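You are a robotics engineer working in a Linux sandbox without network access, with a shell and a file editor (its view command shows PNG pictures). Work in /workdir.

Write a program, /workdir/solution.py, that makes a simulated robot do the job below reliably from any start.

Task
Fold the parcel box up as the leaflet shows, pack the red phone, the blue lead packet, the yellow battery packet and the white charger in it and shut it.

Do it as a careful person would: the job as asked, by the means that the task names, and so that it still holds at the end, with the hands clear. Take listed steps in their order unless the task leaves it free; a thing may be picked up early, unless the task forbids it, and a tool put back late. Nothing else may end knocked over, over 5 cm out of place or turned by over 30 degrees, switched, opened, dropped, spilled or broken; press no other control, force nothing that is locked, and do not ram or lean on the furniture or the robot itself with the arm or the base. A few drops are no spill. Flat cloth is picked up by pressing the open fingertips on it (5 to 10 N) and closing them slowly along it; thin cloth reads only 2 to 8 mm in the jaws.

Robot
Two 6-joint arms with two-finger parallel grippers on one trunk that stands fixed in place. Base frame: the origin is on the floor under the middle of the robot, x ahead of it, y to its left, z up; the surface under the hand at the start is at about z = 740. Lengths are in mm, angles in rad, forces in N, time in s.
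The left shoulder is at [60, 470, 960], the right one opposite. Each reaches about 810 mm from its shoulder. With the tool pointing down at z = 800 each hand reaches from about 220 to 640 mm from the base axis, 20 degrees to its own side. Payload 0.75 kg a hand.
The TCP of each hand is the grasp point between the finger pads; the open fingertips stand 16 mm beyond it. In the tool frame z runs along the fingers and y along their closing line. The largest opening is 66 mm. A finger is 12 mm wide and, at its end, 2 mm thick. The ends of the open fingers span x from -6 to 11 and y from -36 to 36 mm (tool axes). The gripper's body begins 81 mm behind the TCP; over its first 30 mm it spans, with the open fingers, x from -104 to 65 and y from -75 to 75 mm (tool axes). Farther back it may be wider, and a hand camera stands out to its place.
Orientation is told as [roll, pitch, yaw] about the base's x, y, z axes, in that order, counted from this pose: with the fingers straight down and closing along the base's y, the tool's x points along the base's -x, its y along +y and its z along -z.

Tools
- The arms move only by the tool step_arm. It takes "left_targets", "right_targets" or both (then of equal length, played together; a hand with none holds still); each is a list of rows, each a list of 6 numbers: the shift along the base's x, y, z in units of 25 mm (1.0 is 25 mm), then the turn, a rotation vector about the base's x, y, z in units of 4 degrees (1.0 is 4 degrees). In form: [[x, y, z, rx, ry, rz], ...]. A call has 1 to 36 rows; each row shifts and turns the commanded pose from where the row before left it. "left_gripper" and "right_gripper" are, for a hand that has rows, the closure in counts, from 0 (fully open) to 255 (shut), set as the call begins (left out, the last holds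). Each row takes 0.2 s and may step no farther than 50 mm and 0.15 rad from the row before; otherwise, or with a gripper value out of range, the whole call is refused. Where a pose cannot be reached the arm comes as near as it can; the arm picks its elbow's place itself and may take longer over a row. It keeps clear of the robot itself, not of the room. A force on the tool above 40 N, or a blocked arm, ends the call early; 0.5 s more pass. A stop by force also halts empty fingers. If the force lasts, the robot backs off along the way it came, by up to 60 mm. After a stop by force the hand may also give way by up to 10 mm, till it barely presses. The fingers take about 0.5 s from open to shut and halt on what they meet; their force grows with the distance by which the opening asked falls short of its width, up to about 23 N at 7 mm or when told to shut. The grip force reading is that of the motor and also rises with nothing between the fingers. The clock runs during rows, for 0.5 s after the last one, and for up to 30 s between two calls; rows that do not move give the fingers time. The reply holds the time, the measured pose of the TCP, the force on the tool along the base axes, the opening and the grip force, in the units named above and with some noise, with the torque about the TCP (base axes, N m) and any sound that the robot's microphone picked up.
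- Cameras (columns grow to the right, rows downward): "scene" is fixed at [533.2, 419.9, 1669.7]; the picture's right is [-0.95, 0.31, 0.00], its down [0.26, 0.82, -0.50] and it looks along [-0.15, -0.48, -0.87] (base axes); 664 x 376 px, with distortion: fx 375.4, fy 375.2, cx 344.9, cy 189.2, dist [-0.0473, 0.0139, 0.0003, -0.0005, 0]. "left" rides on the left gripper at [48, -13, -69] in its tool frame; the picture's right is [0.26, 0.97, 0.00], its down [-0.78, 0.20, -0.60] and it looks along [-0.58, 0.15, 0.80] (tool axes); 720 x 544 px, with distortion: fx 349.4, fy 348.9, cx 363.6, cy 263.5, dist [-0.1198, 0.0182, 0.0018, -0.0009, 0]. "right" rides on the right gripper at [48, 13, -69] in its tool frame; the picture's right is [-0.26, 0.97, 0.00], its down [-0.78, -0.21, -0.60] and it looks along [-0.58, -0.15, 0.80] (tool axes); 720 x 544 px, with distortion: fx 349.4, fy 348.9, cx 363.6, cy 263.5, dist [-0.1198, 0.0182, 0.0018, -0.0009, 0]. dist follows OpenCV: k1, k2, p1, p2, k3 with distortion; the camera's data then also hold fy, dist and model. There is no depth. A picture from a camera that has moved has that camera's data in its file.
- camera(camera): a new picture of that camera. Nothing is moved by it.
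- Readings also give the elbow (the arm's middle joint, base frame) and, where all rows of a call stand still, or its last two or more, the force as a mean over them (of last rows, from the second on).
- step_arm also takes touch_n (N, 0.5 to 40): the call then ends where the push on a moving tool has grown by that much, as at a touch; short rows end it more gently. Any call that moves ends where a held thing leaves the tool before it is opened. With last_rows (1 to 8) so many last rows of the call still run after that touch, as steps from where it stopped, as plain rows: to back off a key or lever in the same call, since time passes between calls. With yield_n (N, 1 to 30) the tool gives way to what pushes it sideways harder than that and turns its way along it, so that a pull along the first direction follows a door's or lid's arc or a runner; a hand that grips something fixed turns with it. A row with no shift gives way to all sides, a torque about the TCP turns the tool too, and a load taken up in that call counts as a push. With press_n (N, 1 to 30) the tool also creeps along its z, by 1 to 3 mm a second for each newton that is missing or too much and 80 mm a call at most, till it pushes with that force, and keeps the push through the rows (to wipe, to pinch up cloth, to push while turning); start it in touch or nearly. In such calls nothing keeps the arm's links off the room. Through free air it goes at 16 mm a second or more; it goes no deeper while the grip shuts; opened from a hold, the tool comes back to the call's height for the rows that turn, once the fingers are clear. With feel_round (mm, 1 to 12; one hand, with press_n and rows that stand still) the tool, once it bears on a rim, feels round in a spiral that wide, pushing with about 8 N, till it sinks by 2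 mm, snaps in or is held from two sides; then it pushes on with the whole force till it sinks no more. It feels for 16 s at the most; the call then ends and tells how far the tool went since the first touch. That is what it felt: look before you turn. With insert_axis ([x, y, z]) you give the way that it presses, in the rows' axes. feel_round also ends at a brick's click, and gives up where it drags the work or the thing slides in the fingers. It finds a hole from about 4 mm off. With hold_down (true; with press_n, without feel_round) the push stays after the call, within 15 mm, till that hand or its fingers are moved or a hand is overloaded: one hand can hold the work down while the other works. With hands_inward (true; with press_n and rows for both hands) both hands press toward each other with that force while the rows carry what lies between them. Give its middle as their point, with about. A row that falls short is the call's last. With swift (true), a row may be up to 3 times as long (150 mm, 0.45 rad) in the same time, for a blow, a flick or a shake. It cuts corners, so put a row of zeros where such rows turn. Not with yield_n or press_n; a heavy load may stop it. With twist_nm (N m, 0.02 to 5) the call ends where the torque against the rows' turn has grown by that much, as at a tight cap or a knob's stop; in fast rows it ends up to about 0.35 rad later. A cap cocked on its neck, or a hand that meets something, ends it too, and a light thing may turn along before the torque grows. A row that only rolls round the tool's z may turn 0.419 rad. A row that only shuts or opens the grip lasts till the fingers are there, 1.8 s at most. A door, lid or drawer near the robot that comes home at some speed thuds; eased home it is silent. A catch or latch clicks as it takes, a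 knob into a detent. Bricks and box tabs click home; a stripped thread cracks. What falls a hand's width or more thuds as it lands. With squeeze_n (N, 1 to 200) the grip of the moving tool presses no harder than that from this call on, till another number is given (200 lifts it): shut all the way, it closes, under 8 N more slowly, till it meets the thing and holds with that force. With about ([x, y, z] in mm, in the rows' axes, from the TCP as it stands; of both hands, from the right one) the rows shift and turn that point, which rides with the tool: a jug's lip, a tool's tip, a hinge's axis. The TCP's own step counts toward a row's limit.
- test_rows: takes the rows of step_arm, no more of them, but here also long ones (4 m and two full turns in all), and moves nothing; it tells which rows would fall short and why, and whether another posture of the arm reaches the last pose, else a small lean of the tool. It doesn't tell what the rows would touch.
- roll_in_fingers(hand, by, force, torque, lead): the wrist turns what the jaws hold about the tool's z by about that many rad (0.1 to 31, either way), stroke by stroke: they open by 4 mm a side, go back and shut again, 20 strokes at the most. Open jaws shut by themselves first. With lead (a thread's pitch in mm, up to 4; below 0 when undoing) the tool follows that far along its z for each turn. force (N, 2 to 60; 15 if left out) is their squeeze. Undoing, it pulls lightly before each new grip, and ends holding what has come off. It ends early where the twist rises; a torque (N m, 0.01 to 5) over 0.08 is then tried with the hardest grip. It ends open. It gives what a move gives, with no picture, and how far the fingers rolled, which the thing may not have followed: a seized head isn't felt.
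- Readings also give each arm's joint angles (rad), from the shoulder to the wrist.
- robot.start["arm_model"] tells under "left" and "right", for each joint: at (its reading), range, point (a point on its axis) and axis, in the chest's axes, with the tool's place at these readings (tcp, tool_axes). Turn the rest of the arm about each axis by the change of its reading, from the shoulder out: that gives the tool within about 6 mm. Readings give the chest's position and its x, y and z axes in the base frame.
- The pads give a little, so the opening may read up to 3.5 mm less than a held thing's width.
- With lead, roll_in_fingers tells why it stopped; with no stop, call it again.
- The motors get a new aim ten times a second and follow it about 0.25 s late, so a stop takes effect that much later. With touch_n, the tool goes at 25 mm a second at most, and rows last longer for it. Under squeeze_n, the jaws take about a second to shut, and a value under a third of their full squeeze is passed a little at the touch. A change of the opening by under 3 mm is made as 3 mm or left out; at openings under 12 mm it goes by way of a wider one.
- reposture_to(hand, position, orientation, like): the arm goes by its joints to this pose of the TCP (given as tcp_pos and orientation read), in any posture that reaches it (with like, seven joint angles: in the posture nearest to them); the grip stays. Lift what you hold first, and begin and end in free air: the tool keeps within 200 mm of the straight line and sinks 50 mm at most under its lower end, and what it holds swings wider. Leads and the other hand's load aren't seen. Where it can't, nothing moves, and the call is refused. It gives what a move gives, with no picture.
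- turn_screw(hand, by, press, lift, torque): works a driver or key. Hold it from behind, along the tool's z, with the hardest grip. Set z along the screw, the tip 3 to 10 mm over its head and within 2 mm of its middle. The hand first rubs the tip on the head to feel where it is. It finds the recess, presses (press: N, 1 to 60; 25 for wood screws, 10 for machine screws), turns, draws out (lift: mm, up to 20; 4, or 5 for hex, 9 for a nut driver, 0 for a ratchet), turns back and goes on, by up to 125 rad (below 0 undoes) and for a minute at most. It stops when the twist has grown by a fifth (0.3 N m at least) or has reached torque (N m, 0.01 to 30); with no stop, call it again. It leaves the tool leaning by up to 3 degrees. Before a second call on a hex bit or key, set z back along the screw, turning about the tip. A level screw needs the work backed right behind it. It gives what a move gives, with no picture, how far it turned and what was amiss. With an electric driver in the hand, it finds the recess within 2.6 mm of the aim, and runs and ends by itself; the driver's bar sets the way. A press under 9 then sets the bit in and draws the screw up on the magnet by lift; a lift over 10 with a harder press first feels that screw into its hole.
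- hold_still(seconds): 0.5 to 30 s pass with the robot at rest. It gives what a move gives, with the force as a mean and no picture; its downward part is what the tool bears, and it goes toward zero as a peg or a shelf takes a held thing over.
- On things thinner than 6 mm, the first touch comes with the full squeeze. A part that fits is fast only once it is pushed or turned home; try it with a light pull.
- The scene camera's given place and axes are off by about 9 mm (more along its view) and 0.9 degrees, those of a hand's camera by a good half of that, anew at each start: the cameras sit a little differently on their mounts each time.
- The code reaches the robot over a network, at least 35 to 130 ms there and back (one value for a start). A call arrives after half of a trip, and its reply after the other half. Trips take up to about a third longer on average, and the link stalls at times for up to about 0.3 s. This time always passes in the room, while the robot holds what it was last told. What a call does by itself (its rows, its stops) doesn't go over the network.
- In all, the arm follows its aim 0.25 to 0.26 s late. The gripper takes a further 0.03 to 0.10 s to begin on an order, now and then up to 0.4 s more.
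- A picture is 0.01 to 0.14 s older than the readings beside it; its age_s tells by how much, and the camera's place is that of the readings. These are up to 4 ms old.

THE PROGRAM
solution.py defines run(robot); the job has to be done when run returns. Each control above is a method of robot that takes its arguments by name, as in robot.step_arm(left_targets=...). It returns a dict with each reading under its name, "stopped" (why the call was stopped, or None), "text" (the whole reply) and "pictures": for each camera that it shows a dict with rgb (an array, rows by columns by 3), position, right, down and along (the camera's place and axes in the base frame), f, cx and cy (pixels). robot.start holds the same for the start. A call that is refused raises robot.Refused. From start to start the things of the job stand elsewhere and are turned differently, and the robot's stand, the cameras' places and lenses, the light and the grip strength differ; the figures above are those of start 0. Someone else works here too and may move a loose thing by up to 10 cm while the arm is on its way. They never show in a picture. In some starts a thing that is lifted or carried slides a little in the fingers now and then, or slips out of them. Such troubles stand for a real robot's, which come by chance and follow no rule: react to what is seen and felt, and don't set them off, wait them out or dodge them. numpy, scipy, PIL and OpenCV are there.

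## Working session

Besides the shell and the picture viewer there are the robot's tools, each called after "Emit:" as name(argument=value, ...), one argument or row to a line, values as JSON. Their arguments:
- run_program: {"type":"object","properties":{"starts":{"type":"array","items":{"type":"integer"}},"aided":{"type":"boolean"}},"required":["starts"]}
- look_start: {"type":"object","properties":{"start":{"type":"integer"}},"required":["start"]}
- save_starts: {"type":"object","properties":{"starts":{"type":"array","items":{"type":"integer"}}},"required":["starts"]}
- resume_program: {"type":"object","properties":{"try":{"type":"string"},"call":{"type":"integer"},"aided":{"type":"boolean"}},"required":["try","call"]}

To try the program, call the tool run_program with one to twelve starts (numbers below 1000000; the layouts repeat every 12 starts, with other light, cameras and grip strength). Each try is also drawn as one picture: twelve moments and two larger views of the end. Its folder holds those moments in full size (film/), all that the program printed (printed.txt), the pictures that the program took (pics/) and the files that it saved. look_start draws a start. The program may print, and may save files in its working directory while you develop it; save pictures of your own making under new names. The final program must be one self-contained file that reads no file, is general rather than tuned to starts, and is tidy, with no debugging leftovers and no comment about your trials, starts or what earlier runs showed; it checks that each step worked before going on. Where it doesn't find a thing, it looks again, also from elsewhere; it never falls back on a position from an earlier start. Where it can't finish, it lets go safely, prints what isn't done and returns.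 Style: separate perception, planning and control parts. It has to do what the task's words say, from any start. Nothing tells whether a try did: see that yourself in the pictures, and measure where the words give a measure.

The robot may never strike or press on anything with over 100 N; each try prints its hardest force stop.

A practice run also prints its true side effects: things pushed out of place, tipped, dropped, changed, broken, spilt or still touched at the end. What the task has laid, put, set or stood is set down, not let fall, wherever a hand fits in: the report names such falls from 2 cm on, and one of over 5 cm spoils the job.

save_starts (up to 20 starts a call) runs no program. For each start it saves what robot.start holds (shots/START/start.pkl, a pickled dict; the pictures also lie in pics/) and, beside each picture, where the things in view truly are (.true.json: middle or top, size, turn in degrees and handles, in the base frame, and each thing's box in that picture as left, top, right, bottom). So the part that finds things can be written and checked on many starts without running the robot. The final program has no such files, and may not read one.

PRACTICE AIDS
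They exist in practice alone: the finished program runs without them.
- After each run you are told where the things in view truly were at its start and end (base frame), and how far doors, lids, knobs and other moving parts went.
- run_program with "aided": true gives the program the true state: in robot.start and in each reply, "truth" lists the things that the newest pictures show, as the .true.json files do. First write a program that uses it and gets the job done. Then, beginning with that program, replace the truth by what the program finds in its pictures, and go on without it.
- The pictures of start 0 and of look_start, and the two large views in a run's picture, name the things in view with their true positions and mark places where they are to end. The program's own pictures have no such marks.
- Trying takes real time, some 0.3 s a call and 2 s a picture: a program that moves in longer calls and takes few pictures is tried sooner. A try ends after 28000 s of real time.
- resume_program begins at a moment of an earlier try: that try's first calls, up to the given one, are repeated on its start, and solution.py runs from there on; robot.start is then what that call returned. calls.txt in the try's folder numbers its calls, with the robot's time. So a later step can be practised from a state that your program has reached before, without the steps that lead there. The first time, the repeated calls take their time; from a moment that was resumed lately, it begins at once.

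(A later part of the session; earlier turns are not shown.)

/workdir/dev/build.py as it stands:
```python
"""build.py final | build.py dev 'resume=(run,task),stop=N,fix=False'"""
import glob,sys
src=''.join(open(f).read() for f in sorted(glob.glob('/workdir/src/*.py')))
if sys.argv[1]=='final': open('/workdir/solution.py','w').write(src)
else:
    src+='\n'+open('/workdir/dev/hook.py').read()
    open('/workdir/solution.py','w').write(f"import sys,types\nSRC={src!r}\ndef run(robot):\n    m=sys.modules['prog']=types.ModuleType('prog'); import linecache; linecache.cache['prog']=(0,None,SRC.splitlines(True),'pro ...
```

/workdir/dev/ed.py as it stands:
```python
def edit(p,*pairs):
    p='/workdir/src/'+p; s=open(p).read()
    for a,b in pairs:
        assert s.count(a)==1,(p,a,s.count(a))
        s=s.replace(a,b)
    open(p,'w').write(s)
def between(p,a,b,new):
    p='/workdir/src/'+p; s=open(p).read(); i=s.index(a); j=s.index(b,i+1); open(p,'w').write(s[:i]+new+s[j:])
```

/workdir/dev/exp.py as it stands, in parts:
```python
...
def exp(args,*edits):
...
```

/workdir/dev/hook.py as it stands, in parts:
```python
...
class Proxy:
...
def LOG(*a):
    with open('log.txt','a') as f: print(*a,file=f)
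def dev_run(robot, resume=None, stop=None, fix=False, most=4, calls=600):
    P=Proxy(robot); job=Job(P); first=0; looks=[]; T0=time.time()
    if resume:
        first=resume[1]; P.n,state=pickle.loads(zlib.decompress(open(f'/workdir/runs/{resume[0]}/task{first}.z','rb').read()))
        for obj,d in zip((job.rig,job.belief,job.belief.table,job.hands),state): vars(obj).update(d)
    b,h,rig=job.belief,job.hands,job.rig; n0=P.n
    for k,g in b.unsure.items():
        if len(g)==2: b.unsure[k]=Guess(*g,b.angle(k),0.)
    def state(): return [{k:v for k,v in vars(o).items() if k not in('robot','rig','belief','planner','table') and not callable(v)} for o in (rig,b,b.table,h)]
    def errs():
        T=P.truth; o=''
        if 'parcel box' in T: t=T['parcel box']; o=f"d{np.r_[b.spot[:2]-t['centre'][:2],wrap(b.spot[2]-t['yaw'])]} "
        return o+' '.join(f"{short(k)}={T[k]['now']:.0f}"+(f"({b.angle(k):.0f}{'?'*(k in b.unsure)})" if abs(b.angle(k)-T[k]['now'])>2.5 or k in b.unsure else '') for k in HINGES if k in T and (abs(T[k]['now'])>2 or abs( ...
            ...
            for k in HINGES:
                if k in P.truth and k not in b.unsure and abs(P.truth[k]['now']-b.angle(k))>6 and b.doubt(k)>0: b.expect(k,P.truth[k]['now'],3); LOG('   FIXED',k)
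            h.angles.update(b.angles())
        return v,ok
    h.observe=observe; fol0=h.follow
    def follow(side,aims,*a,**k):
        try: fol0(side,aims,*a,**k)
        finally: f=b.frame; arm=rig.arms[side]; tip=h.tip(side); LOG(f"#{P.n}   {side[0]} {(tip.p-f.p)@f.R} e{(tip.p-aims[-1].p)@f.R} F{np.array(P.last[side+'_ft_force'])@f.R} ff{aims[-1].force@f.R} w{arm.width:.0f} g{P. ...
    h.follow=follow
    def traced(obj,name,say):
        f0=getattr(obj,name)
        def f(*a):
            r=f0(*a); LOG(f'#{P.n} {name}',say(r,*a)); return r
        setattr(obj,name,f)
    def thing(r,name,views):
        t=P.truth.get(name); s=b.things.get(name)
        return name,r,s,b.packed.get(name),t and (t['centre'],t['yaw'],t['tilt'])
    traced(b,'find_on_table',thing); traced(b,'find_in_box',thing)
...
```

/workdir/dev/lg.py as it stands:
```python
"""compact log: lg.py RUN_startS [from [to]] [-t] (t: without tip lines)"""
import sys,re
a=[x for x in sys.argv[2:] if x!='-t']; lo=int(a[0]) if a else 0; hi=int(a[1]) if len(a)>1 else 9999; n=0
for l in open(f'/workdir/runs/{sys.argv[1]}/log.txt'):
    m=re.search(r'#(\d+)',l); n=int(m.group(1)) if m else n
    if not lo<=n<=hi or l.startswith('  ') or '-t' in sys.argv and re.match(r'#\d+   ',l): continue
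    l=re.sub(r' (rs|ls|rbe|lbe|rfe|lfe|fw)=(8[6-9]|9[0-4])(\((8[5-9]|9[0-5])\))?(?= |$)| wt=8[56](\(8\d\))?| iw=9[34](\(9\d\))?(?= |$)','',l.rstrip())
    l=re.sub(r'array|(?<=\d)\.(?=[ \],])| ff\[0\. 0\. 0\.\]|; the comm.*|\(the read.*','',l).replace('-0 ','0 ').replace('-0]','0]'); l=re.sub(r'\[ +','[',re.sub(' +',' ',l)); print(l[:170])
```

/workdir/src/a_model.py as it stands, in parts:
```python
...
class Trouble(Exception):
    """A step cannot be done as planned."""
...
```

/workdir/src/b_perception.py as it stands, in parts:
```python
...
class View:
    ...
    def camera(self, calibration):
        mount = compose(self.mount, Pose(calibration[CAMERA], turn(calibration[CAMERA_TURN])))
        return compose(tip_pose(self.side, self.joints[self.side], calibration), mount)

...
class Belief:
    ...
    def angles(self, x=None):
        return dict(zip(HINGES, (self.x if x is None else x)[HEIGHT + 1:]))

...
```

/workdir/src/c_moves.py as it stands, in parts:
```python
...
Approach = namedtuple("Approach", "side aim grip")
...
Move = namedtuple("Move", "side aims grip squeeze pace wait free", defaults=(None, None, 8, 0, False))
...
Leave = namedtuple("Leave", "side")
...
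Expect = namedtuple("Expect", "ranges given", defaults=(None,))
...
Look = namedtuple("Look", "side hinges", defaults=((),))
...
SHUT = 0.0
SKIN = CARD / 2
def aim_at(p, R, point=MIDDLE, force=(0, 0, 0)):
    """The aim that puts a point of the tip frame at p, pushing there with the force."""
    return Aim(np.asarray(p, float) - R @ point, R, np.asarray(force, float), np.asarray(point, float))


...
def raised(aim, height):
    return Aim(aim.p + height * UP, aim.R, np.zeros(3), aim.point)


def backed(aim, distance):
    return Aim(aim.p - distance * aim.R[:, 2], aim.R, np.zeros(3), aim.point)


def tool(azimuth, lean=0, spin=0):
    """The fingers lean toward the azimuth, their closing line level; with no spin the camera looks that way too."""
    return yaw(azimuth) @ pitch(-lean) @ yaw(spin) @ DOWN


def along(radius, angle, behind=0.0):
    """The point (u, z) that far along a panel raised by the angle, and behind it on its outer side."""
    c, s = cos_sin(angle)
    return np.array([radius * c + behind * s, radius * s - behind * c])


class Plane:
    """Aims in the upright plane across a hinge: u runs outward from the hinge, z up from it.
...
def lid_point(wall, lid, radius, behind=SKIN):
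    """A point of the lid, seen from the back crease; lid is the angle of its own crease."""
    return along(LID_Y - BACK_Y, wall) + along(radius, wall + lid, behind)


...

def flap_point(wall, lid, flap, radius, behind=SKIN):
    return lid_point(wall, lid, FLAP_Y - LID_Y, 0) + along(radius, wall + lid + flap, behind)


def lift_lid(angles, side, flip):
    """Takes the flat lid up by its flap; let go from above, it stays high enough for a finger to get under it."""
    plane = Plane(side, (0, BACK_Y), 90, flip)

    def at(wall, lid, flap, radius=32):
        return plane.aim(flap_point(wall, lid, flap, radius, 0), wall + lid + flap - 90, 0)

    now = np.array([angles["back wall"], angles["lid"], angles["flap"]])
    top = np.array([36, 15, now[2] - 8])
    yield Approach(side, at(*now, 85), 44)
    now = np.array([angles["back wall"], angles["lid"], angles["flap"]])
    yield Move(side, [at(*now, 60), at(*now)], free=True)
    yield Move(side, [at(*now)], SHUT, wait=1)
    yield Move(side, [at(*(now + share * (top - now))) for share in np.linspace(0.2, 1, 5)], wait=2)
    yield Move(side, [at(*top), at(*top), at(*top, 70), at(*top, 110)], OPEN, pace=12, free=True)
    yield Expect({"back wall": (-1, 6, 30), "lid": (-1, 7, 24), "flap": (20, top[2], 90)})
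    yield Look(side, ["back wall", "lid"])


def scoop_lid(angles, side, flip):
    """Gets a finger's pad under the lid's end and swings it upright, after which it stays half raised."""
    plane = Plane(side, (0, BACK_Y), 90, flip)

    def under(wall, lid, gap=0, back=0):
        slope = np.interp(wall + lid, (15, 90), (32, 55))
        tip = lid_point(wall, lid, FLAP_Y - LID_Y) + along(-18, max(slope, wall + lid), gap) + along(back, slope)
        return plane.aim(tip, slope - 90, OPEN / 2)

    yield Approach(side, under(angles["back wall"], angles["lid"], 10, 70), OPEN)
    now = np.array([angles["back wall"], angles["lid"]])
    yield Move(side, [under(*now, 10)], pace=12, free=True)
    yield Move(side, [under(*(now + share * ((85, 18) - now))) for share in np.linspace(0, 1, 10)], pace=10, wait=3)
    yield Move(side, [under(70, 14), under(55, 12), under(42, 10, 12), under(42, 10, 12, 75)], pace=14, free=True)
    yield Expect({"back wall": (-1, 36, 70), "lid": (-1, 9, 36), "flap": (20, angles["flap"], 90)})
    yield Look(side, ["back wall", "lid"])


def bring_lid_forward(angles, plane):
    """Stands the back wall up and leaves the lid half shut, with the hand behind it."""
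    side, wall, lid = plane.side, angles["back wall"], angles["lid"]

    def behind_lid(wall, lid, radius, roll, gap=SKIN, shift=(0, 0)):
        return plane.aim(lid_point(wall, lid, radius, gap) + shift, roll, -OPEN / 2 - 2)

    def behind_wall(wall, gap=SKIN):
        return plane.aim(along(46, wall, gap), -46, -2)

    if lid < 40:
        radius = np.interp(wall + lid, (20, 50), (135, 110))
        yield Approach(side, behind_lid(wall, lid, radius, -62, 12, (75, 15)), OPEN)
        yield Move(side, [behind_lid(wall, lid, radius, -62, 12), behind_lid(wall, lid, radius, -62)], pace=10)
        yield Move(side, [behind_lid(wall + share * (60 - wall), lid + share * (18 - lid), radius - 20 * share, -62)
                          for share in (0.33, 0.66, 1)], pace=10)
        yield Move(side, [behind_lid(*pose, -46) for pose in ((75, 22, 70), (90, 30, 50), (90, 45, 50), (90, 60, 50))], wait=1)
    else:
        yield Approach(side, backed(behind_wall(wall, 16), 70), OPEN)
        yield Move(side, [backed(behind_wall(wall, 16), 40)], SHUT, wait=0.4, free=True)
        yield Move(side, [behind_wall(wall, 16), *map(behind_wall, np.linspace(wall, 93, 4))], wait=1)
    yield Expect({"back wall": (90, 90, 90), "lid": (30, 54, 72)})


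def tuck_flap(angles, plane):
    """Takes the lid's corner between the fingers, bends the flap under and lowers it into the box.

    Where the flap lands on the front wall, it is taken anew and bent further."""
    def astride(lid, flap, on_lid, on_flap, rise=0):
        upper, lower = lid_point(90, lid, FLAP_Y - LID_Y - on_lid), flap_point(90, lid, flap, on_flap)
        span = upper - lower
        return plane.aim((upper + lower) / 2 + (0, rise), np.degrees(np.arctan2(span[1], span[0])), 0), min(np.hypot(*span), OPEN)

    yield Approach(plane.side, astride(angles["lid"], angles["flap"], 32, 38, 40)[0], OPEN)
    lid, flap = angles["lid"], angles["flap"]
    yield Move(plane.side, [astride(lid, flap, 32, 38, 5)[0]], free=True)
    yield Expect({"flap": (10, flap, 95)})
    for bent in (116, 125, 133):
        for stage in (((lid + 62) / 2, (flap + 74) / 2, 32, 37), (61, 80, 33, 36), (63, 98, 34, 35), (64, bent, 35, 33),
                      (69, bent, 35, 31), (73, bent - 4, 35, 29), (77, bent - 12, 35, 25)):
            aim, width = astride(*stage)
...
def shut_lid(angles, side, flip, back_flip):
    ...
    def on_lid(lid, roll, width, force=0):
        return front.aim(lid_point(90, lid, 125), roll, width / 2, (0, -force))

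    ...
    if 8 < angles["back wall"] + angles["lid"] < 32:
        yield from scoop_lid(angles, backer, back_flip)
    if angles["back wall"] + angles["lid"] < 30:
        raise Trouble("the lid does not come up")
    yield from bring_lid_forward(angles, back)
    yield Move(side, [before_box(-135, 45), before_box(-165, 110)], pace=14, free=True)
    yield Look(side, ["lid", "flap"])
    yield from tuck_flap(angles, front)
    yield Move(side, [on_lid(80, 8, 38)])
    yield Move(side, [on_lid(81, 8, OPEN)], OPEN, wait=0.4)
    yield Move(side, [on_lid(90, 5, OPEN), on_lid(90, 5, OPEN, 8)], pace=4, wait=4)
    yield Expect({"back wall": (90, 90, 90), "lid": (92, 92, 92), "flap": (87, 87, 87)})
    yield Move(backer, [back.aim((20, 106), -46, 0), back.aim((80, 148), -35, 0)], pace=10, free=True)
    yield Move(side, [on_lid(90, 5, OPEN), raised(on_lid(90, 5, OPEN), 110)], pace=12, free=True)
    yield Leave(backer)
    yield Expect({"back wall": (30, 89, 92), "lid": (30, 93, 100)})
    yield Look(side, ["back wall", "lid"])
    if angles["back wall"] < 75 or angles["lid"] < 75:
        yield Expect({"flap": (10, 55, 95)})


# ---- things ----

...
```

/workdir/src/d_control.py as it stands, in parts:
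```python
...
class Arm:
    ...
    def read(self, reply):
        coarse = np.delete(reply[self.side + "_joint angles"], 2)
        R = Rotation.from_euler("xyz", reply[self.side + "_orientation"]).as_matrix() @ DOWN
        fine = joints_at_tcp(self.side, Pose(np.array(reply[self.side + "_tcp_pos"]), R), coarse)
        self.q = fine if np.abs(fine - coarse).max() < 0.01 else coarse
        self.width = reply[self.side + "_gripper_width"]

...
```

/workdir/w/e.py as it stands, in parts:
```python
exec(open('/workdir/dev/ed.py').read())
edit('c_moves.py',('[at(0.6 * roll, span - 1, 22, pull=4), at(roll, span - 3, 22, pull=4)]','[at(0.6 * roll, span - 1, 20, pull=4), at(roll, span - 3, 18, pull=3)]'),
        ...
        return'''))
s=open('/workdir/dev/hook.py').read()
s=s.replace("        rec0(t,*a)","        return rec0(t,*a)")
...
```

```bash
cd /workdir; python dev/lg.py 067_start8 | cut -c1-190; echo; python dev/lg.py 066_start8 | cut -c1-190
```

```text
== 15 shut the lid #453 t0
#454 l [5 122 82] e[0 1 0] F[-8 7 -4] w66 g0
#457 look l BAD d[4 0 0] iw=97(93) lid=4(0) flap=61 rw=99(104) lw=101
#459 look l ok d[4 0 0] wt=82(85) iw=97(93) lid=4(1)
#461 l [60 118 10] e[0 -1 0] F[-1 3 3] w66 g0
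#462 l [61 116 2] e[1 -2 -1] F[7 -9 21] ff[0 0 -14] w65 g0
#462 hold [('left', 'back wall', 60, 115, 90, 0, 0)] [440 108 173]
#464 l [60 118 92] e[0 0 -1] F[1 0 -5] w66 g0
#465 look l BAD d[-15 -1 2] iw=97(93) lid=6(1) flap=61 rw=99 lw=101
#467 look l ok d[4 0 -1] wt=82(84) iw=97(93) rfe=90(98)
#467 drag [('left', 'back wall', 60, 115, 90, 0, 0)] [440 108 173] [392 80 173] got [411 81 170]
#470 look r BAD d[4 0 -1] lid=6(2) flap=61 rw=99 lw=101
#472 look r ok d[4 0 0] wt=82(85) lid=6(3) flap=61 rw=99 rfe=90(98) lw=101
#474 r [-2 306 38] e[1 1 0] F[5 5 4] w44 g0
#475 r [-4 304 37] e[-1 -1 0] F[6 3 3] w2 g22
#476 r [-2 215 183] e[1 0 -1] F[6 10 -3] w2 g22
#477 r [-4 197 259] e[0 0 -1] F[9 15 -7] w66 g0
#478 look r ok d[4 1 0] wt=82(85) bw=6 lid=7 flap=52 rw=99 lw=101
#480 look l ok d[4 0 0] wt=82(85) iw=97(93) flap=52 rw=99 lw=101
#481 l [1 -86 38] e[1 -1 -1] F[6 -1 4] w30 g0
#483 look r ok d[5 1 1] wt=82(85) iw=97(93) lid=7 flap=52 rw=99 lw=101
#484 r [-2 259 49] e[1 -1 0] F[5 4 3] w66 g0
#486 r [-4 28 206] e[-1 -2 -1] F[5 10 -1] w66 g0
#487 r [-3 248 212] e[0 -1 -1] F[-7 -6 -2] w66 g0
#488 look r ok d[3 0 0] wt=82(85) iw=98(93) lid=9 flap=52 rw=99 lw=101
#490 look r ok d[3 0 0] wt=82(85) iw=98(93) lid=9 flap=52 rw=99 lw=101
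#491 r [-3 240 72] e[0 0 0] F[3 2 -6] w66 g0
#492 r [0 148 112] e[3 1 -2] F[5 6 3] w66 g0
#493 r [-5 64 59] e[-2 0 1] F[4 8 6] w66 g0
#494 l [0 -165 107] e[0 1 -1] F[-3 0 -5] w30 g0
#495 look l ok d[4 -1 0] wt=82 iw=98(93) bw=90 lid=58 flap=52 rw=99(103) lw=101
#497 look l ok d[4 -2 -1] iw=98(93) bw=90 lid=58 flap=52 rw=99(103) lw=101
#498 l [-3 -54 127] e[0 0 0] F[-2 1 3] w66 g0
#499 l [-4 -53 116] e[0 0 1] F[-10 6 0] w60 g0
#500 l [-4 -51 111] e[-1 -1 1] F[-10 4 0] w55 g0
#501 l [-4 -48 104] e[-1 -2 1] F[-9 4 -1] w48 g1
#502 l [-4 -49 103] e[-1 -1 1] F[7 -6 1] w50 g0
#503 l [-4 -53 92] e[-1 -2 0] F[-2 0 6] w48 g1
#504 l [-4 -56 84] e[-1 -2 0] F[-2 0 5] w48 g0
#505 l [-5 -57 76] e[-2 -1 0] F[8 -5 2] w48 g0
#506 l [-4 -61 77] e[-1 -1 0] F[8 -4 0] w48 g0
#507 l [-3 -73 75] e[0 2 2] F[-8 6 -2] w66 g0
#508 l [-5 -75 60] e[-2 1 5] F[1 0 19] ff[0 0 -8] w66 g0
#509 r [-2 161 148] e[1 0 -2] F[-6 -8 -4] w66 g0
#510 l [-4 -76 165] e[-1 1 0] F[0 0 -5] w66 g0
#512 look l ok d[6 -2 0] wt=81 iw=98(93) bw=79 lid=56 flap=32(86) rw=99(103) lw=101(103)
#515 look l ok d[5 -1 0] wt=81 iw=98(93) lid=52(56) flap=33(55?) rw=99(103) lw=101
#516 l [1 -85 38] e[1 0 0] F[6 -1 4] w30 g0
#518 look r ok d[3 -6 0] wt=81 iw=98(93) bw=49(82) lid=52(56) rw=99(103) lw=101
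#519 r [-3 135 69] e[0 -1 -2] F[5 6 3] w0 g17
#520 r [-4 77 56] e[-1 -5 11] F[5 8 11] w0 g17
#521 l [1 -165 108] e[1 1 0] F[-7 0 -4] w30 g0
#522 look l ok d[4 -2 -1] wt=81 iw=98(93) bw=90 lid=52(54?) flap=33(55?) rw=99(103) lw=101
#524 look l ok d[4 -2 0] wt=81(78) iw=98(92) bw=90(87) lid=52(55) flap=33 rw=99(103) lw=101
#526 look l ok d[4 -3 0] iw=98(92) bw=90 lid=52 flap=33 rw=99(103) lw=101
#527 l [-3 -49 146] e[0 -1 0] F[-1 1 4] w66 g0
#528 l [-4 -53 126] e[-1 -1 1] F[-10 8 0] w63 g0
#529 l [-5 -51 111] e[-2 -1 1] F[-9 5 -1] w55 g0
#530 l [-5 -49 104] e[-2 -3 1] F[-8 3 -1] w48 g0
#531 l [-4 -50 102] e[-1 -2 0] F[8 -6 1] w50 g0
#532 l [-4 -53 91] e[-1 -2 0] F[-2 1 3] w47 g0
#533 l [-3 -55 82] e[0 -1 -1] F[-2 2 2] w47 g0
#534 l [-5 -57 76] e[-2 -1 -1] F[7 -3 1] w47 g0
#535 l [-4 -61 76] e[-1 -1 -1] F[8 -5 1] w47 g0
#536 l [-4 -73 73] e[-1 1 0] F[-9 6 -2] w66 g0
#537 l [-5 -74 60] e[-2 2 6] F[3 -2 18] ff[0 0 -8] w66 g0
#538 r [-3 163 148] e[0 1 -1] F[-6 -7 -4] w0 g17
#539 l [-3 -77 165] e[0 0 0] F[0 -1 -4] w66 g0
#541 look l ok d[4 -2 0] wt=81(78) iw=98(92) bw=80 lid=56 flap=32(87) rw=99(103) lw=101
#544 look l ok d[5 -2 0] wt=81 iw=98(92) lid=53(59) flap=32(55?) rw=99(103) lw=101
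#545 l [0 -86 38] e[0 -1 0] F[5 -2 4] w30 g0
#547 look r ok d[8 -2 0] wt=81 iw=98(92) bw=50(80) lid=53(61) rw=99(103) lw=101
#548 r [-2 135 69] e[1 0 -1] F[5 7 3] w0 g17
#549 r [-5 78 57] e[-2 -4 11] F[7 14 14] w0 g17
#550 l [2 -166 108] e[2 0 -1] F[-6 1 -5] w30 g0
#551 look l ok d[5 -1 0] wt=80 iw=99(92) bw=90 lid=53 flap=32(55?) rw=99(102) lw=101
#553 look l ok d[5 -2 0] wt=80(78) iw=99(92) bw=90 lid=53 flap=32 rw=99(103) lw=101
#555 look l ok d[3 -2 0] iw=99(92) bw=90 lid=53 flap=32 rw=99(103) lw=101
#556 l [-2 -48 144] e[1 0 -1] F[-1 2 2] w66 g0
#557 l [-3 -53 125] e[0 -1 1] F[-9 8 -1] w63 g0
#558 l [-4 -52 111] e[-1 -2 1] F[-10 4 -1] w55 g1
#559 l [-5 -49 103] e[-2 -2 1] F[-10 3 -1] w47 g0
#560 l [-4 -42 103] e[-1 -1 2] F[-4 2 2] w38 g0
#561 l [-3 -46 90] e[0 -1 0] F[-2 2 3] w38 g0
#562 l [-4 -48 83] e[0 0 0] F[-1 1 4] w38 g0
#563 l [-3 -49 77] e[0 2 2] F[7 -1 6] w40 g0
#564 l [-4 -61 76] e[-1 -1 -1] F[7 -5 1] w41 g0
#565 l [-5 -74 74] e[-2 0 2] F[-9 6 -2] w66 g0
#566 l [-5 -77 60] e[-2 -1 5] F[1 -3 20] ff[0 0 -8] w66 g0
#567 r [-2 162 146] e[1 0 -3] F[-3 -5 -4] w0 g17
#568 l [-4 -76 165] e[-1 0 0] F[0 1 -3] w66 g0
#570 look l ok d[5 -2 0] wt=80(78) iw=99(92) bw=80 lid=56 flap=32(87) rw=99(103) lw=101
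#573 look l ok d[5 -1 0] wt=80 iw=99(92) lid=53(60) flap=32(69) rw=99(103) lw=101
#574 l [1 -85 38] e[1 -1 -1] F[6 -2 5] w30 g0
#576 look r BAD d[5 -1 0] wt=80 iw=99(92) bw=50(79) lid=53(60) rw=99(103) lw=101
#578 look r BAD d[5 -1 0] wt=80 iw=99(92) bw=50(79) lid=53(60) flap=32(69) rw=99(103) lw=101
#580 look r BAD d[5 -1 0] wt=80 iw=99(92) bw=56(79) lid=56(60) flap=32(69) rw=99(103) lw=101
#582 look r BAD d[5 0 0] wt=80 iw=99(92) lid=56(60) flap=32(69) rw=99(103)
#582 TROUBLE the box can't be made out
#583 l [1 -163 80] e[1 1 -1] F[-7 0 -6] w66 g0
#584 look l ok d[4 -1 0] wt=80 iw=99(92) bw=52(73) lid=56(23) flap=32(68) rw=99(104)
#587 look l ok d[4 -1 0] wt=80 iw=99(92) lid=56(23) flap=32(68) rw=99(104) lw=101
#588 l [0 -87 37] e[0 -2 -2] F[7 -2 4] w30 g0
#590 look r ok d[5 -1 0] wt=80 iw=99(92) bw=52(73) lid=56(23) flap=32(67) rw=99(104) lw=101
#591 r [-2 106 132] e[1 1 -1] F[5 7 3] w66 g0
#592 r [-2 146 106] e[1 1 0] F[-1 -2 2] w66 g0
#594 r [-12 52 88] e[-9 -11 31] F[-1 -1 -4] w66 g0
#594 TROUBLE the right arm is held up
#595 l [0 -165 80] e[-1 -1 -1] F[-7 0 -4] w66 g0
#596 r [-9 122 143] e[0 0 -2] F[-5 -7 -4] w66 g0
#597 look l ok d[4 -1 0] wt=80 iw=99(92) bw=52(71) lid=56(26) flap=32(66) rw=99(105) lw=101
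FAILED Traceback (most recent call last):
prog.Trouble: could not shut the lid

== end #597 t473

== 15 shut the lid #453 t0
#454 l [5 122 82] e[0 1 0] F[-8 7 -3] w66 g0
#457 look l BAD d[4 0 0] lid=4(0) flap=61 rw=99(104) lw=101
#459 look l ok d[4 0 0] wt=82(85) iw=97(93)
#461 l [60 118 10] e[0 0 0] F[-1 1 2] w66 g0
#462 l [60 118 2] e[0 0 0] F[5 -7 19] ff[0 0 -14] w66 g0
#462 hold [('left', 'back wall', 60, 115, 90, 0, 0)] [440 108 173]
#464 l [60 118 92] e[0 0 -1] F[0 -1 -4] w66 g0
#465 look l BAD d[-14 -3 2] wt=82(85) lid=5(1) flap=61 rw=99 lw=101
#467 look l ok d[5 -1 0] wt=82(84) iw=97(93) rfe=90(99)
#467 drag [('left', 'back wall', 60, 115, 90, 0, 0)] [440 108 173] [392 80 173] got [411 82 171]
#470 look r BAD d[5 -1 0] lid=5(2) flap=61 rw=99 lw=101
#472 look r ok d[4 -1 0] wt=82(85) lid=5(3) flap=61 rw=99 rfe=90(99) lw=101
#474 r [-3 306 38] e[0 1 0] F[6 5 4] w44 g0
#475 r [-4 304 39] e[-1 -1 0] F[4 2 2] w2 g22
#476 r [-3 217 184] e[1 1 -1] F[6 8 -3] w2 g22
#477 r [-3 200 259] e[0 1 -1] F[9 15 -6] w66 g0
#478 look r ok d[5 0 0] wt=82(85) bw=6 lid=7 flap=52 rw=99 lw=101
#480 look l ok d[5 0 0] wt=82 iw=97(93) flap=52 rfe=90(99) lw=101
#481 l [0 -85 38] e[0 -1 0] F[6 -2 4] w30 g0
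#483 look r ok d[6 0 0] wt=82(84) iw=98(93) lid=7 flap=52 rfe=90(99) lw=101
#484 r [-2 259 50] e[2 0 0] F[5 4 4] w66 g0
#486 r [-5 29 206] e[-2 -1 -2] F[5 10 -1] w66 g0
#487 r [-3 249 211] e[0 0 -1] F[-7 -5 -2] w66 g0
#488 look r ok d[5 0 0] wt=82(85) iw=98(93) lid=9 flap=52 rfe=90(99) lw=101
#490 look r ok d[5 1 0] wt=82(85) iw=98(93) lid=9 flap=52 rfe=90(99) lw=101
#491 r [-5 240 71] e[-1 0 0] F[2 2 -5] w66 g0
#492 r [-2 148 113] e[1 1 -2] F[6 7 2] w66 g0
#493 r [-6 64 58] e[-2 1 1] F[4 9 5] w66 g0
#494 l [1 -164 106] e[1 2 -2] F[-3 1 -5] w30 g0
#495 look l ok d[5 -1 0] wt=82 bw=90 lid=59 flap=52 rw=99(102) lw=101
#497 look l ok d[4 -2 0] wt=82 bw=90 lid=59 flap=52 rw=99(102) lw=101
#498 l [-2 -54 127] e[1 0 0] F[-2 0 4] w66 g0
#499 l [-4 -53 117] e[-1 1 2] F[-8 5 -1] w60 g0
#500 l [-4 -51 111] e[-1 -1 1] F[-10 5 -2] w55 g0
#501 l [-4 -48 104] e[-1 -2 1] F[-7 3 0] w48 g1
#502 l [-4 -45 102] e[-1 -4 2] F[0 -2 2] w37 g1
#503 l [-5 -48 90] e[-1 -4 -1] F[1 -2 4] w37 g0
#504 l [-4 -50 83] e[-1 -2 1] F[-2 -2 4] w38 g2
#505 l [-4 -52 75] e[-1 0 0] F[6 -4 3] w40 g1
#506 l [-4 -57 78] e[0 3 1] F[7 -3 2] w40 g1
#507 l [-2 -72 75] e[1 2 3] F[-9 6 -2] w66 g0
#508 l [-3 -77 51] e[0 -1 -4] F[-6 3 11] ff[0 0 -8] w66 g0
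#509 r [-3 162 148] e[0 1 -1] F[-4 -5 -3] w66 g0
#510 l [-3 -75 164] e[0 1 0] F[0 0 -4] w66 g0
#512 look l ok d[7 -2 0] wt=82 iw=98(93) lid=94(91) flap=85 rw=99(102) rfe=90(99) lw=100
== end #512 t197
```

```bash
cd /workdir; grep -n "SIDE_X\|FLAP_Y\|LID_Y\|WING_\|CARD =" src/a_model.py | head -30; cat dev/exp.py; cat dev/ed.py
```

```text
229:CARD = 2.6
230:SIDE_X, SIDE_LENGTH, EAR_Y = 101.5, 55.1, 78.3
232:BACK_Y, LID_Y, FLAP_Y, FLAP_EDGE = 81.6, 136.8, 290.5, 339.0
233:WING_X, WING_LENGTH = 98.0, 47.5
262:    wing = [(WING_X, 143), (108, 144.5), (117, 150.5), (126.5, 161), (136.5, 177.5), (145.5, 197),
263:            (145.5, 266.5), (WING_X, 283.5)]
265:        "base": panel(None, (0, 0), (0, 1), strip(SIDE_X, FRONT_Y, BACK_Y)),
269:        "back wall": panel("base", (0, BACK_Y), (0, 1), strip(102.8, BACK_Y, LID_Y)),
270:        "lid": panel("back wall", (0, LID_Y), (0, 1), strip(WING_X, LID_Y, FLAP_Y)),
271:        "flap": panel("lid", (0, FLAP_Y), (0, 1), strip(94, FLAP_Y, FLAP_EDGE, 82)),
274:        side = [(sx * x, y) for x in (SIDE_X, SIDE_X + SIDE_LENGTH) for y in (-EAR_Y, EAR_Y)]
275:        panels[side_name(sx)] = panel("base", (sx * SIDE_X, 0), (sx, 0), side)
276:        panels[wing_name(sx)] = panel("lid", (sx * WING_X, 0), (sx, 0), [(sx * x, y) for x, y in wing])
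"""builds a dev program with temporary source edits: exp(args,(file,old,new),...)"""
import subprocess
def exp(args,*edits):
    saved={}
    try:
        for f,a,b in edits:
            p='/workdir/'+f; s=open(p).read(); saved.setdefault(p,s); assert s.count(a)==1,(f,a); open(p,'w').write(s.replace(a,b))
        subprocess.run(['python','/workdir/dev/build.py','dev',args],check=True)
    finally:
        for p,s in saved.items(): open(p,'w').write(s)
def edit(p,*pairs):
    p='/workdir/src/'+p; s=open(p).read()
    for a,b in pairs:
        assert s.count(a)==1,(p,a,s.count(a))
        s=s.replace(a,b)
    open(p,'w').write(s)
def between(p,a,b,new):
    p='/workdir/src/'+p; s=open(p).read(); i=s.index(a); j=s.index(b,i+1); open(p,'w').write(s[:i]+new+s[j:])
```

```bash
cd /workdir; python - <<'E'
s=open('dev/hook.py').read()
s=s.replace("most=4, calls=600):","most=4, calls=600, peek=None):")
s=s.replace("""    h.follow=follow
""","""    def follow2(side,aims,*a,**k):
        follow(side,aims,*a,**k)
        if peek and peek[0]<=P.n<=peek[1]: P.camera(camera='scene'); LOG('      peek',errs())
    h.follow=follow2
""")
open('dev/hook.py','w').write(s)
exec(open('/workdir/dev/exp.py').read())
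exp('most=2,calls=200,resume=("063_start8",15),peek=(492,900)',
 ('src/c_moves.py','''    yield Move(side, [on_lid(80, 8, 38)])
    yield Move(side, [on_lid(81, 8, OPEN)], OPEN, wait=0.4)
''','''    yield Move(side, [on_lid(80, 8, 38)])
    yield Move(side, [on_lid(81, 8, OPEN)], OPEN, wait=0.4)
    yield Move(side, [on_lid(84, 8, OPEN)], OPEN, wait=0.4)
    yield Move(side, [raised(on_lid(84, 8, OPEN), 60)], OPEN, wait=2, free=True)
    yield Expect({"lid": (50, 80, 90), "flap": (45, 95, 110)})
    yield Look(side, ["lid"])
    yield Move(side, [on_lid(81, 8, OPEN)], OPEN, wait=0.4)
'''))
E
```

```text
(no output)
```

Emit:
resume_program(
  try="063_start8",
  call=453,
  aided=true,
)

```text
start 8: the program ran to its end; ended at 1250 s after 83 calls; force stops 0; side effects: none; picture: runs/068_start8/film.png
truly, at the start (base frame, mm): parcel box middle [379.0, -165.0, 741.0], turned 166.0 degrees; red phone middle [420.0, 102.0, 748.0], turned -102.0 degrees; parcel box inside top [379.0, -167.0, 743.0], turned 166.0 degrees; blue lead packet middle [426.0, 278.0, 750.0], turned 21.0 degrees; yellow battery packet middle [565.0, 122.0, 748.0], turned -43.0 degrees; white charger middle [275.0, 238.0, 752.0], turned -142.0 degrees; parcel box right front ear middle [279.0, -30.0, 741.0], turned to -0.0 degrees (shut 90.0, open 0.0); parcel box right side middle [254.0, -135.0, 741.0], turned to 0.0 degrees (shut 90.0, open 0.0); parcel box front wall middle [405.0, -59.0, 741.0], turned to -0.0 degrees (shut 90.0, open 0.0); parcel box wall top middle [412.0, -29.0, 741.0], turned to -0.0 degrees (shut 90.0, open 0.0); parcel box inner wall middle [419.0, 1.0, 741.0], turned to -0.0 degrees (shut 90.0, open 0.0); parcel box right back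 ear middle [229.0, -239.0, 741.0], turned to 0.0 degrees (shut 90.0, open 0.0); parcel box back wall middle [354.0, -271.0, 741.0], turned to -0.0 degrees (shut 90.0, open 0.0); parcel box left front ear middle [530.0, -91.0, 741.0], turned to -0.0 degrees (shut 90.0, open 0.0); parcel box left side middle [505.0, -195.0, 741.0], turned to 0.0 degrees (shut 90.0, open 0.0); parcel box right lid wing middle [214.0, -348.0, 741.0], turned to 0.0 degrees (shut 90.0, open 0.0)
truly, at the end (base frame, mm): parcel box middle [407.0, 79.0, 741.0], turned 170.0 degrees; parcel box inside top [406.0, 78.0, 743.0], turned 170.0 degrees; parcel box wall top middle [420.0, 157.0, 797.0], turned to 81.4 degrees (shut 90.0, open 0.0)
truly, parts that move: parcel box right front ear turns from 90 (shut) to 0 (open) degrees: -0 at the start, -0 to 89.6 on the way, 89.6 at the end; parcel box right side turns from 90 (shut) to 0 (open) degrees: 0 at the start, 0 to 89.7 on the way, 89.7 at the end; parcel box front wall turns from 90 (shut) to 0 (open) degrees: -0 at the start, -0 to 89.6 on the way, 89.5 at the end; parcel box wall top turns from 90 (shut) to 0 (open) degrees: -0 at the start, -0 to 81.8 on the way, 81.4 at the end; parcel box inner wall turns from 90 (shut) to 0 (open) degrees: -0 at the start, -0 to 97.7 on the way, 97.7 at the end; parcel box right back ear turns from 90 (shut) to 0 (open) degrees: 0 at the start, 0 to 90.1 on the way, 90 at the end; parcel box back wall turns from 90 (shut) to 0 (open) degrees: -0 at the start, -0.1 to 90.5 on the way, 87.9 at the end; parcel box left front ear turns from 90 (shut) to 0 (open) degrees: -0 at the start, -0 to 89.6 on the way, 89.6 at the end
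DONE
```

```bash
cd /workdir; python dev/lg.py 068_start8 492 | cut -c1-190 | sed 's/wt=[0-9()]* //; s/iw=[0-9()]* //; s/rw=.*//'
```

```text
#492 r [-2 148 113] e[1 0 -2] F[5 6 3] w66 g0
#494 r [-6 63 59] e[-3 0 1] F[4 9 5] w66 g0
#496 l [0 -165 107] e[0 1 -2] F[-4 1 -6] w30 g0
#498 look l ok d[5 -1 0] bw=90 lid=58 flap=52 
#500 look l ok bw=90 lid=58 flap=52
#501 l [-3 -54 126] e[0 0 0] F[-2 0 4] w66 g0
#503 l [-3 -53 117] e[0 0 2] F[-8 7 1] w60 g0
#505 l [-4 -51 112] e[-1 -1 2] F[-9 5 0] w54 g1
#507 l [-4 -49 104] e[-1 -2 1] F[-9 3 -1] w48 g1
#509 l [-5 -44 103] e[-2 -3 3] F[-2 -2 4] w37 g1
#511 l [-5 -48 91] e[-2 -4 1] F[-2 -2 4] w37 g0
#513 l [-5 -51 83] e[-2 -4 1] F[-2 -2 4] w38 g2
#515 l [-5 -53 76] e[-2 -2 1] F[6 -5 4] w38 g3
#517 l [-3 -58 79] e[0 2 2] F[7 -4 1] w41 g1
#519 l [-3 -72 75] e[0 2 2] F[-8 6 -1] w66 g0
#521 l [-3 -74 68] e[0 1 2] F[0 2 3] w66 g0
#523 l [-4 -75 127] e[-1 0 1] F[0 0 -5] w66 g0
#525 look l ok bw=87 lid=87 flap=92(95?)
#526 l [-3 -75 70] e[1 -1 -3] F[0 0 2] w66 g0
#528 l [-2 -78 50] e[1 -2 -5] F[2 -2 8] ff[0 0 -8] w66 g0
#530 r [-3 161 148] e[0 -1 -2] F[-4 -7 -4] w66 g0
#532 l [-3 -76 163] e[0 0 -2] F[0 -1 -4] w66 g0
#535 look l ok d[7 -3 0] bw=88 lid=94(91) flap=85 lw=101
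== end #535 t172
```

```bash
cd /workdir; sed -n '/#492/,$p' runs/068_start8/log.txt | cut -c1-190 | sed 's/wt=[0-9()]* //; s/iw=[0-9()]* //; s/rw=.*//' | grep -B1 peek | grep -v '^--' | paste - - | cut -c1-150
```

```text
#492   r [ -2. 148. 113.] e[ 1.  0. -2.] F[5. 6. 3.] ff[0. 0. 0.] w66 g0	      peek d[5. 0. 0.] fw=90 bw=63(29) lid=15(10) flap=52 rs=89 
#494   r [-6. 63. 59.] e[-3. -0.  1.] F[4. 9. 5.] ff[0. 0. 0.] w66 g0	      peek d[4. 0. 0.] fw=90 bw=90(29) lid=58(10) flap=52 rs=89 
#496   l [   0. -165.  107.] e[ 0.  1. -2.] F[-4.  1. -6.] ff[0. 0. 0.] w30 g0	      peek d[ 4. -1.  0.] fw=90 bw=90 lid=58(54?) flap=52 rs=89 
#501   l [ -3. -54. 126.] e[-0. -0. -0.] F[-2.  0.  4.] ff[0. 0. 0.] w66 g0	      peek d[ 4. -2.  0.] bw=90 lid=58 flap=52 rs=89
#503   l [ -3. -53. 117.] e[-0.  0.  2.] F[-8.  7.  1.] ff[0. 0. 0.] w60 g0	      peek bw=90 lid=60 flap=63(53?) rs=89
#505   l [ -4. -51. 112.] e[-1. -1.  2.] F[-9.  5. -0.] ff[0. 0. 0.] w54 g1	      peek bw=90 lid=62(59) flap=74(53?) rs=89
#507   l [ -4. -49. 104.] e[-1. -2.  1.] F[-9.  3. -1.] ff[0. 0. 0.] w48 g1	      peek d[ 4. -2.  0.] bw=88 lid=67(59) flap=88(53?) rs=89
#509   l [ -5. -44. 103.] e[-2. -3.  3.] F[-2. -2.  4.] ff[0. 0. 0.] w37 g1	      peek bw=86(90) lid=69(59) flap=105(53?) rs=89
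#511   l [ -5. -48.  91.] e[-2. -4.  1.] F[-2. -2.  4.] ff[0. 0. 0.] w37 g0	      peek bw=86(90) lid=74(59) flap=102(53?) rs=89
#513   l [ -5. -51.  83.] e[-2. -4.  1.] F[-2. -2.  4.] ff[0. 0. 0.] w38 g2	      peek bw=86(90) lid=78(59) flap=99(53?) rs=89
#515   l [ -5. -53.  76.] e[-2. -2.  1.] F[ 6. -5.  4.] ff[0. 0. 0.] w38 g3	      peek bw=87(90) lid=81(59) flap=93(53?) rs=89
#517   l [ -3. -58.  79.] e[-0.  2.  2.] F[ 7. -4.  1.] ff[0. 0. 0.] w41 g1	      peek bw=87(90) lid=83(77) flap=93(53?) rs=89
#519   l [ -3. -72.  75.] e[0. 2. 2.] F[-8.  6. -1.] ff[0. 0. 0.] w66 g0	      peek bw=87(90) lid=83(77) flap=93(53?) rs=89
#521   l [ -3. -74.  68.] e[-0.  1.  2.] F[-0.  2.  3.] ff[0. 0. 0.] w66 g0	      peek bw=87 lid=86(77) flap=92(53?) rs=89
#523   l [ -4. -75. 127.] e[-1. -0.  1.] F[-0.  0. -5.] ff[0. 0. 0.] w66 g0	      peek bw=87 lid=87(77) flap=92(53?) rs=89
#526   l [ -3. -75.  70.] e[ 1. -1. -3.] F[-0. -0.  2.] ff[0. 0. 0.] w66 g0	      peek fw=90 bw=87 lid=87 flap=92(95?) rs=89 ls=89
#528   l [ -2. -78.  50.] e[ 1. -2. -5.] F[ 2. -2.  8.] ff[ 0.  0. -8.] w66 g0	      peek fw=90 bw=88 lid=94(85) flap=86(95?) rs=90 ls=90
#530   r [ -3. 161. 148.] e[ 0. -1. -2.] F[-4. -7. -4.] ff[0. 0. 0.] w66 g0	      peek fw=90 bw=88 lid=94 flap=86 rs=90 ls=90
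#532   l [ -3. -76. 163.] e[ 0.  0. -2.] F[ 0. -1. -4.] ff[0. 0. 0.] w66 g0	      peek fw=90 bw=88 lid=94 flap=85 rs=90 ls=90
```

```bash
cd /workdir; python - <<'E'
exec(open('/workdir/dev/ed.py').read())
between('c_moves.py','def lift_lid(','def scoop_lid(','''def lead_flap(angles, plane, goal, wait):
    """Takes the flap by its faces, leads the back wall, the lid and the flap to the goal's angles, and lets go."""
    def at(pose, radius=32):
        return plane.aim(flap_point(*pose, radius, 0), min(sum(pose) - 90, 55), 0)

    yield Approach(plane.side, at([angles[name] for name in LID_CHAIN], 85), 44)
    now = np.array([angles[name] for name in LID_CHAIN])
    yield Move(plane.side, [at(now, 60), at(now)], free=True)
    yield Move(plane.side, [at(now)], SHUT, wait=1)
    yield Move(plane.side, [at(now + share * (goal - now)) for share in np.linspace(0.2, 1, 5)], wait=wait)
    yield Move(plane.side, [at(goal), at(goal), at(goal, 70), at(goal, 110)], OPEN, pace=12, free=True)


def lift_lid(angles, plane):
    """Takes the flat lid up by its flap; let go from above, it stays high enough for a finger to get under it."""
    flap = angles["flap"] - 8
    yield from lead_flap(angles, plane, (36, 15, flap), 2)
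    yield Expect({"back wall": (-1, 6, 30), "lid": (-1, 7, 24), "flap": (20, flap, 90)})
    yield Look(plane.side, LID_CHAIN[:2])


def reopen_lid(angles, plane):
    """Leads a lid that has been half shut back again, and creases its flap anew."""
    yield from lead_flap(angles, plane, (14, 8, 124), 7)
    yield Expect({"back wall": (-1, 28, 60), "lid": (-1, 24, 60), "flap": (20, 68, 95)})
    yield Look(plane.side, LID_CHAIN)


''')
edit('c_moves.py',('''def flap_point(wall''','''LID_CHAIN = ("back wall", "lid", "flap")


def flap_point(wall'''),
('''def scoop_lid(angles, side, flip):
    """Gets a finger's pad under the lid's end and swings it upright, after which it stays half raised."""
    plane = Plane(side, (0, BACK_Y), 90, flip)
''','''def scoop_lid(angles, plane):
    """Gets a finger's pad under the lid's end and swings it upright, after which it stays half raised."""
    side = plane.side
'''))
between('c_moves.py','def bring_lid_forward(','# ---- things ----','''def bring_lid_forward(angles, plane):
    """Stands the back wall up and leaves the lid half shut, with the hand behind it."""
    side, wall, lid = plane.side, angles["back wall"], angles["lid"]

    def behind_lid(wall, lid, radius, roll, gap=SKIN, shift=(0, 0)):
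        return plane.aim(lid_point(wall, lid, radius, gap) + shift, roll, -OPEN / 2 - 2)

    def behind_wall(wall, gap=SKIN):
        return plane.aim(along(46, wall, gap), -46, -2)

    if lid < 40:
        radius = np.interp(wall + lid, (20, 50), (135, 110))
        yield Approach(side, behind_lid(wall, lid, radius, -62, 12, (75, 15)), OPEN)
        yield Move(side, [behind_lid(wall, lid, radius, -62, 12), behind_lid(wall, lid, radius, -62)], pace=10)
        yield Move(side, [behind_lid(wall + share * (60 - wall), lid + share * (18 - lid), radius - 20 * share, -62)
                          for share in (0.33, 0.66, 1)], pace=10)
        yield Move(side, [behind_lid(*pose, -46) for pose in ((75, 22, 70), (90, 30, 50), (90, 45, 50), (90, 60, 50))], wait=1)
    else:
        yield Approach(side, backed(behind_wall(wall, 16), 70), OPEN)
        yield Move(side, [backed(behind_wall(wall, 16), 40)], SHUT, wait=0.4, free=True)
        yield Move(side, [behind_wall(wall, 16), *map(behind_wall, np.linspace(wall, 93, 4))], wait=1)
    yield Expect({"back wall": (90, 90, 90), "lid": (30, max(lid, 54), max(lid + 10, 72))})


def on_lid(plane, lid, roll, width=OPEN, force=0):
    return plane.aim(lid_point(90, lid, 125), roll, width / 2, (0, -force))


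def tuck_flap(angles, plane):
    """Takes the lid's corner between the fingers, bends the flap under and lowers it into the box.

    A flap that has gone in holds the lid down when it is let go; else it is taken anew and bent further."""
    side = plane.side

    def astride(lid, flap, on_lid, on_flap, rise=0):
        upper, lower = lid_point(90, lid, FLAP_Y - LID_Y - on_lid), flap_point(90, lid, flap, on_flap)
        span = upper - lower
        return plane.aim((upper + lower) / 2 + (0, rise), np.degrees(np.arctan2(span[1], span[0])), 0), min(np.hypot(*span), OPEN)

    yield Look(side, ["lid"])
    for bent in (128, 136):
        if angles["lid"] > 74:
            return
        yield Look(side, ["flap"])
        yield Approach(side, astride(angles["lid"], angles["flap"], 28, 42, 40)[0], OPEN)
        lid, flap = angles["lid"], angles["flap"]
        yield Move(side, [astride(lid, flap, 28, 42, 5)[0]], free=True)
        for stage in (((lid + 62) / 2, (flap + 74) / 2, 29, 42), (61, 82, 31, 42), (62, 102, 33, 40), (63, bent, 35, 36),
                      (69, bent, 35, 32), (73, bent - 4, 35, 29), (77, bent - 14, 35, 25)):
            aim, width = astride(*stage)
            yield Move(side, [aim], width, pace=5, wait=0.4 if stage[0] == 77 else 0.2)
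        yield Expect({"lid": (77, 77, 77)}, side)
        if angles["lid"] == 77:
            yield Move(side, [on_lid(plane, 80, 8, 34)])
            yield Move(side, [on_lid(plane, 82, 8)], OPEN, wait=0.4)
        yield Move(side, [raised(on_lid(plane, 82, 8), 65)], OPEN, wait=2, free=True)
        yield Expect({"back wall": (88, 88, 88), "lid": (45, 83, 94), "flap": (10, 92, 105)})
        yield Look(side, ["lid"])
    if angles["lid"] <= 74:
        raise Trouble("the flap does not go into the box")


def shut_lid(angles, side, flip, back_flip):
    """One hand stops the box from sliding while the other brings the lid forward; then it tucks the flap in."""
    backer = OTHER[side]
    back, front = Plane(backer, (0, BACK_Y), 90, back_flip), Plane(side, (0, BACK_Y), 90, flip)

    def before_box(y, z):
        return aim_at((0, y, z), tool(90, 62), (TIP_BACK, 0, 0))

    if angles["lid"] > 35:
        yield Expect({name: (10, angles[name], 96) for name in LID_CHAIN})
        yield Look(side, LID_CHAIN[:2])
    if 35 < angles["lid"] < 75:
        yield Leave(backer)
        yield Look(side, LID_CHAIN)
        yield from reopen_lid(angles, front)
    yield Leave(side)
    yield Look(backer, LID_CHAIN[:2])
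    if angles["back wall"] + angles["lid"] < 10:
        yield from lift_lid(angles, back)
    yield Approach(side, before_box(-135, 85), 30)
    yield Move(side, [before_box(-110, 42), before_box(-84, 40)])
    if 8 < angles["back wall"] + angles["lid"] < 32:
        yield from scoop_lid(angles, back)
    if angles["back wall"] + angles["lid"] < 30:
        raise Trouble("the lid does not come up")
    yield from bring_lid_forward(angles, back)
    yield Move(side, [before_box(-135, 45), before_box(-165, 110)], pace=14, free=True)
    yield from tuck_flap(angles, front)
    yield Approach(side, raised(on_lid(front, 82, 8), 65), OPEN)
    yield Move(side, [on_lid(front, 80, 8), on_lid(front, 90, 5), on_lid(front, 90, 5, force=8)], pace=5, wait=4)
    yield Expect({"back wall": (90, 90, 90), "lid": (92, 92, 92), "flap": (87, 87, 87)})
    yield Move(backer, [back.aim((20, 106), -46, 0), back.aim((80, 148), -35, 0)], pace=10, free=True)
    yield Move(side, [on_lid(front, 90, 5), raised(on_lid(front, 90, 5), 110)], pace=12, free=True)
    yield Leave(backer)
    yield Expect({"back wall": (30, 89, 92), "lid": (30, 93, 100)})
    yield Look(side, LID_CHAIN[:2])


''')
E
cat > w/pk.py <<'E'
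import re,sys,numpy as np
L=open(f'/workdir/runs/{sys.argv[1]}/log.txt').read().split('\n'); prev=''
def al(r,a): return r*np.array([np.cos(np.radians(a)),np.sin(np.radians(a))])
for l in L:
    if 'peek' in l:
        g=[re.search(rf' {k}=(-?\d+)',l) for k in('bw','lid','flap')]; g=[int(x[1]) if x else 0 for x in g]
        tip=np.array([81.6,0])+al(55.2,g[0])+al(153.7,g[0]+g[1])+al(48.5,sum(g))
        print(re.sub(r' +',' ',prev.replace('.','').replace('ff[0 0 0]','')),'|',*g,'tip',tip.round())
    elif re.search('look|TROUBLE|!|==|FAILED|drag',l): print(re.sub(r'(wt|iw|rs|ls|fw|r[fb]e|l[fb]e)=\S+ ?','',l))
    prev=l
E
cat dev/dry2.py | head -60
```

```text
"""kinematic dry run of the whole job on a surveyed scene"""
exec(open('/workdir/dev/lib.py').read())
import traceback
def dry(s,verbose=False):
    class A:
        def __init__(a,side): a.side=side; a.q=a.goal=PARK.copy(); a.wrench=np.zeros(6); a.width=66.; a.lag=lambda:0
    class R:
        def __init__(r): r.arms={h:A(h) for h in SIDES}; r.calls=r.rows=r.pics=0; r.worst=[99,99]
        def view(r,side,reply=None): r.pics+=1
        clicks=0
        def play(r,paths,grip=None,squeeze=None,free=False,carrying=False):
          r.clicks+=1
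          for side,path in paths.items():
            a=r.arms[side]; r.calls+=-(-len(path)//36); r.rows+=len(path)
            if grip is not None and not squeeze or grip==0: a.width=grip if grip or not r.thing else r.thing
            for q,w in path[::3]+path[-1:]:
                c=job.planner.clearances(side,q,a.width,job.hands.bodies(OTHER[side])); r.worst=np.minimum(r.worst,c[[0,3]]+[99*(len(paths)>1),0])
            a.q=a.goal=path[-1][0]; a.wrench=path[-1][1]
    job=Job.__new__(Job); job.rig=rig=R(); job.belief=b=scene(s); job.planner=Planner(b); job.hands=h=Hands(rig,b,job.planner); job.done=[]; rig.thing=0
    def observe(side,search=False): rig.pics+=1; b.unsure={}; return None,True
    h.observe=observe; b.take_in=lambda *a:None
    def fot(name,v): rig.thing=THINGS[name].size[0]-1; return True
    def fib(name,v): rig.thing=0; b.packed[name]=np.r_[THINGS[name].berth,0]; return True
    b.find_on_table=fot; b.find_in_box=fib; out=[]
    d0=h.drag
    def drag(holds,way): out.append('  drag '+' + '.join(f'{hold.side[0]} {hold.panel}{hold.x},{hold.y} az{hold.azimuth} l{hold.lean} s{hold.spin}' for hold in holds)+f' -> {way[-1].round()}'); d0(holds,way)
    h.drag=drag; m0=job.move_aside
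    def aside(bl,sp): old=dict(b.things); m0(bl,sp); out.extend(f'  aside {n} {old[n].round()} -> {b.things[n].round()}' for n in old if (old[n]!=b.things[n]).any()); rig.thing=0
    job.move_aside=aside; p0=h.pull
    def pull(n,g,way): out.append(f'  pull {n} {tuple(g)} {way[0].round()} -> {way[-1].round()}'); p0(n,g,way); rig.thing=0
    h.pull=pull
    def rec(t,*a): raise RuntimeError(t)
    job.recover=rec; T=time.time()
    for name,f in list(job.tasks())[1:]:
        t=time.time(); rig.worst=[99,99]
        try: f()
        except Exception as e:
            out.append(f'FAIL {name}: {e}')
            if verbose or not isinstance(e,(RuntimeError,Trouble)): out.append(traceback.format_exc()[-900:])
            break
        if verbose or rig.worst[0]<5 or rig.worst[1]<0: out.append(f'{name} t{time.time()-t:.0f} gap/room {rig.worst}')
    print(f'== {s} {scene(s).spot.round()} calls {rig.calls} rows {rig.rows} pics {rig.pics} t{time.time()-T:.0f}\n'+'\n'.join(out),flush=True)
    return job
if __name__=='__main__':
    for s in sys.argv[1:]: dry(int(s.rstrip('v')),s.endswith('v'))
```

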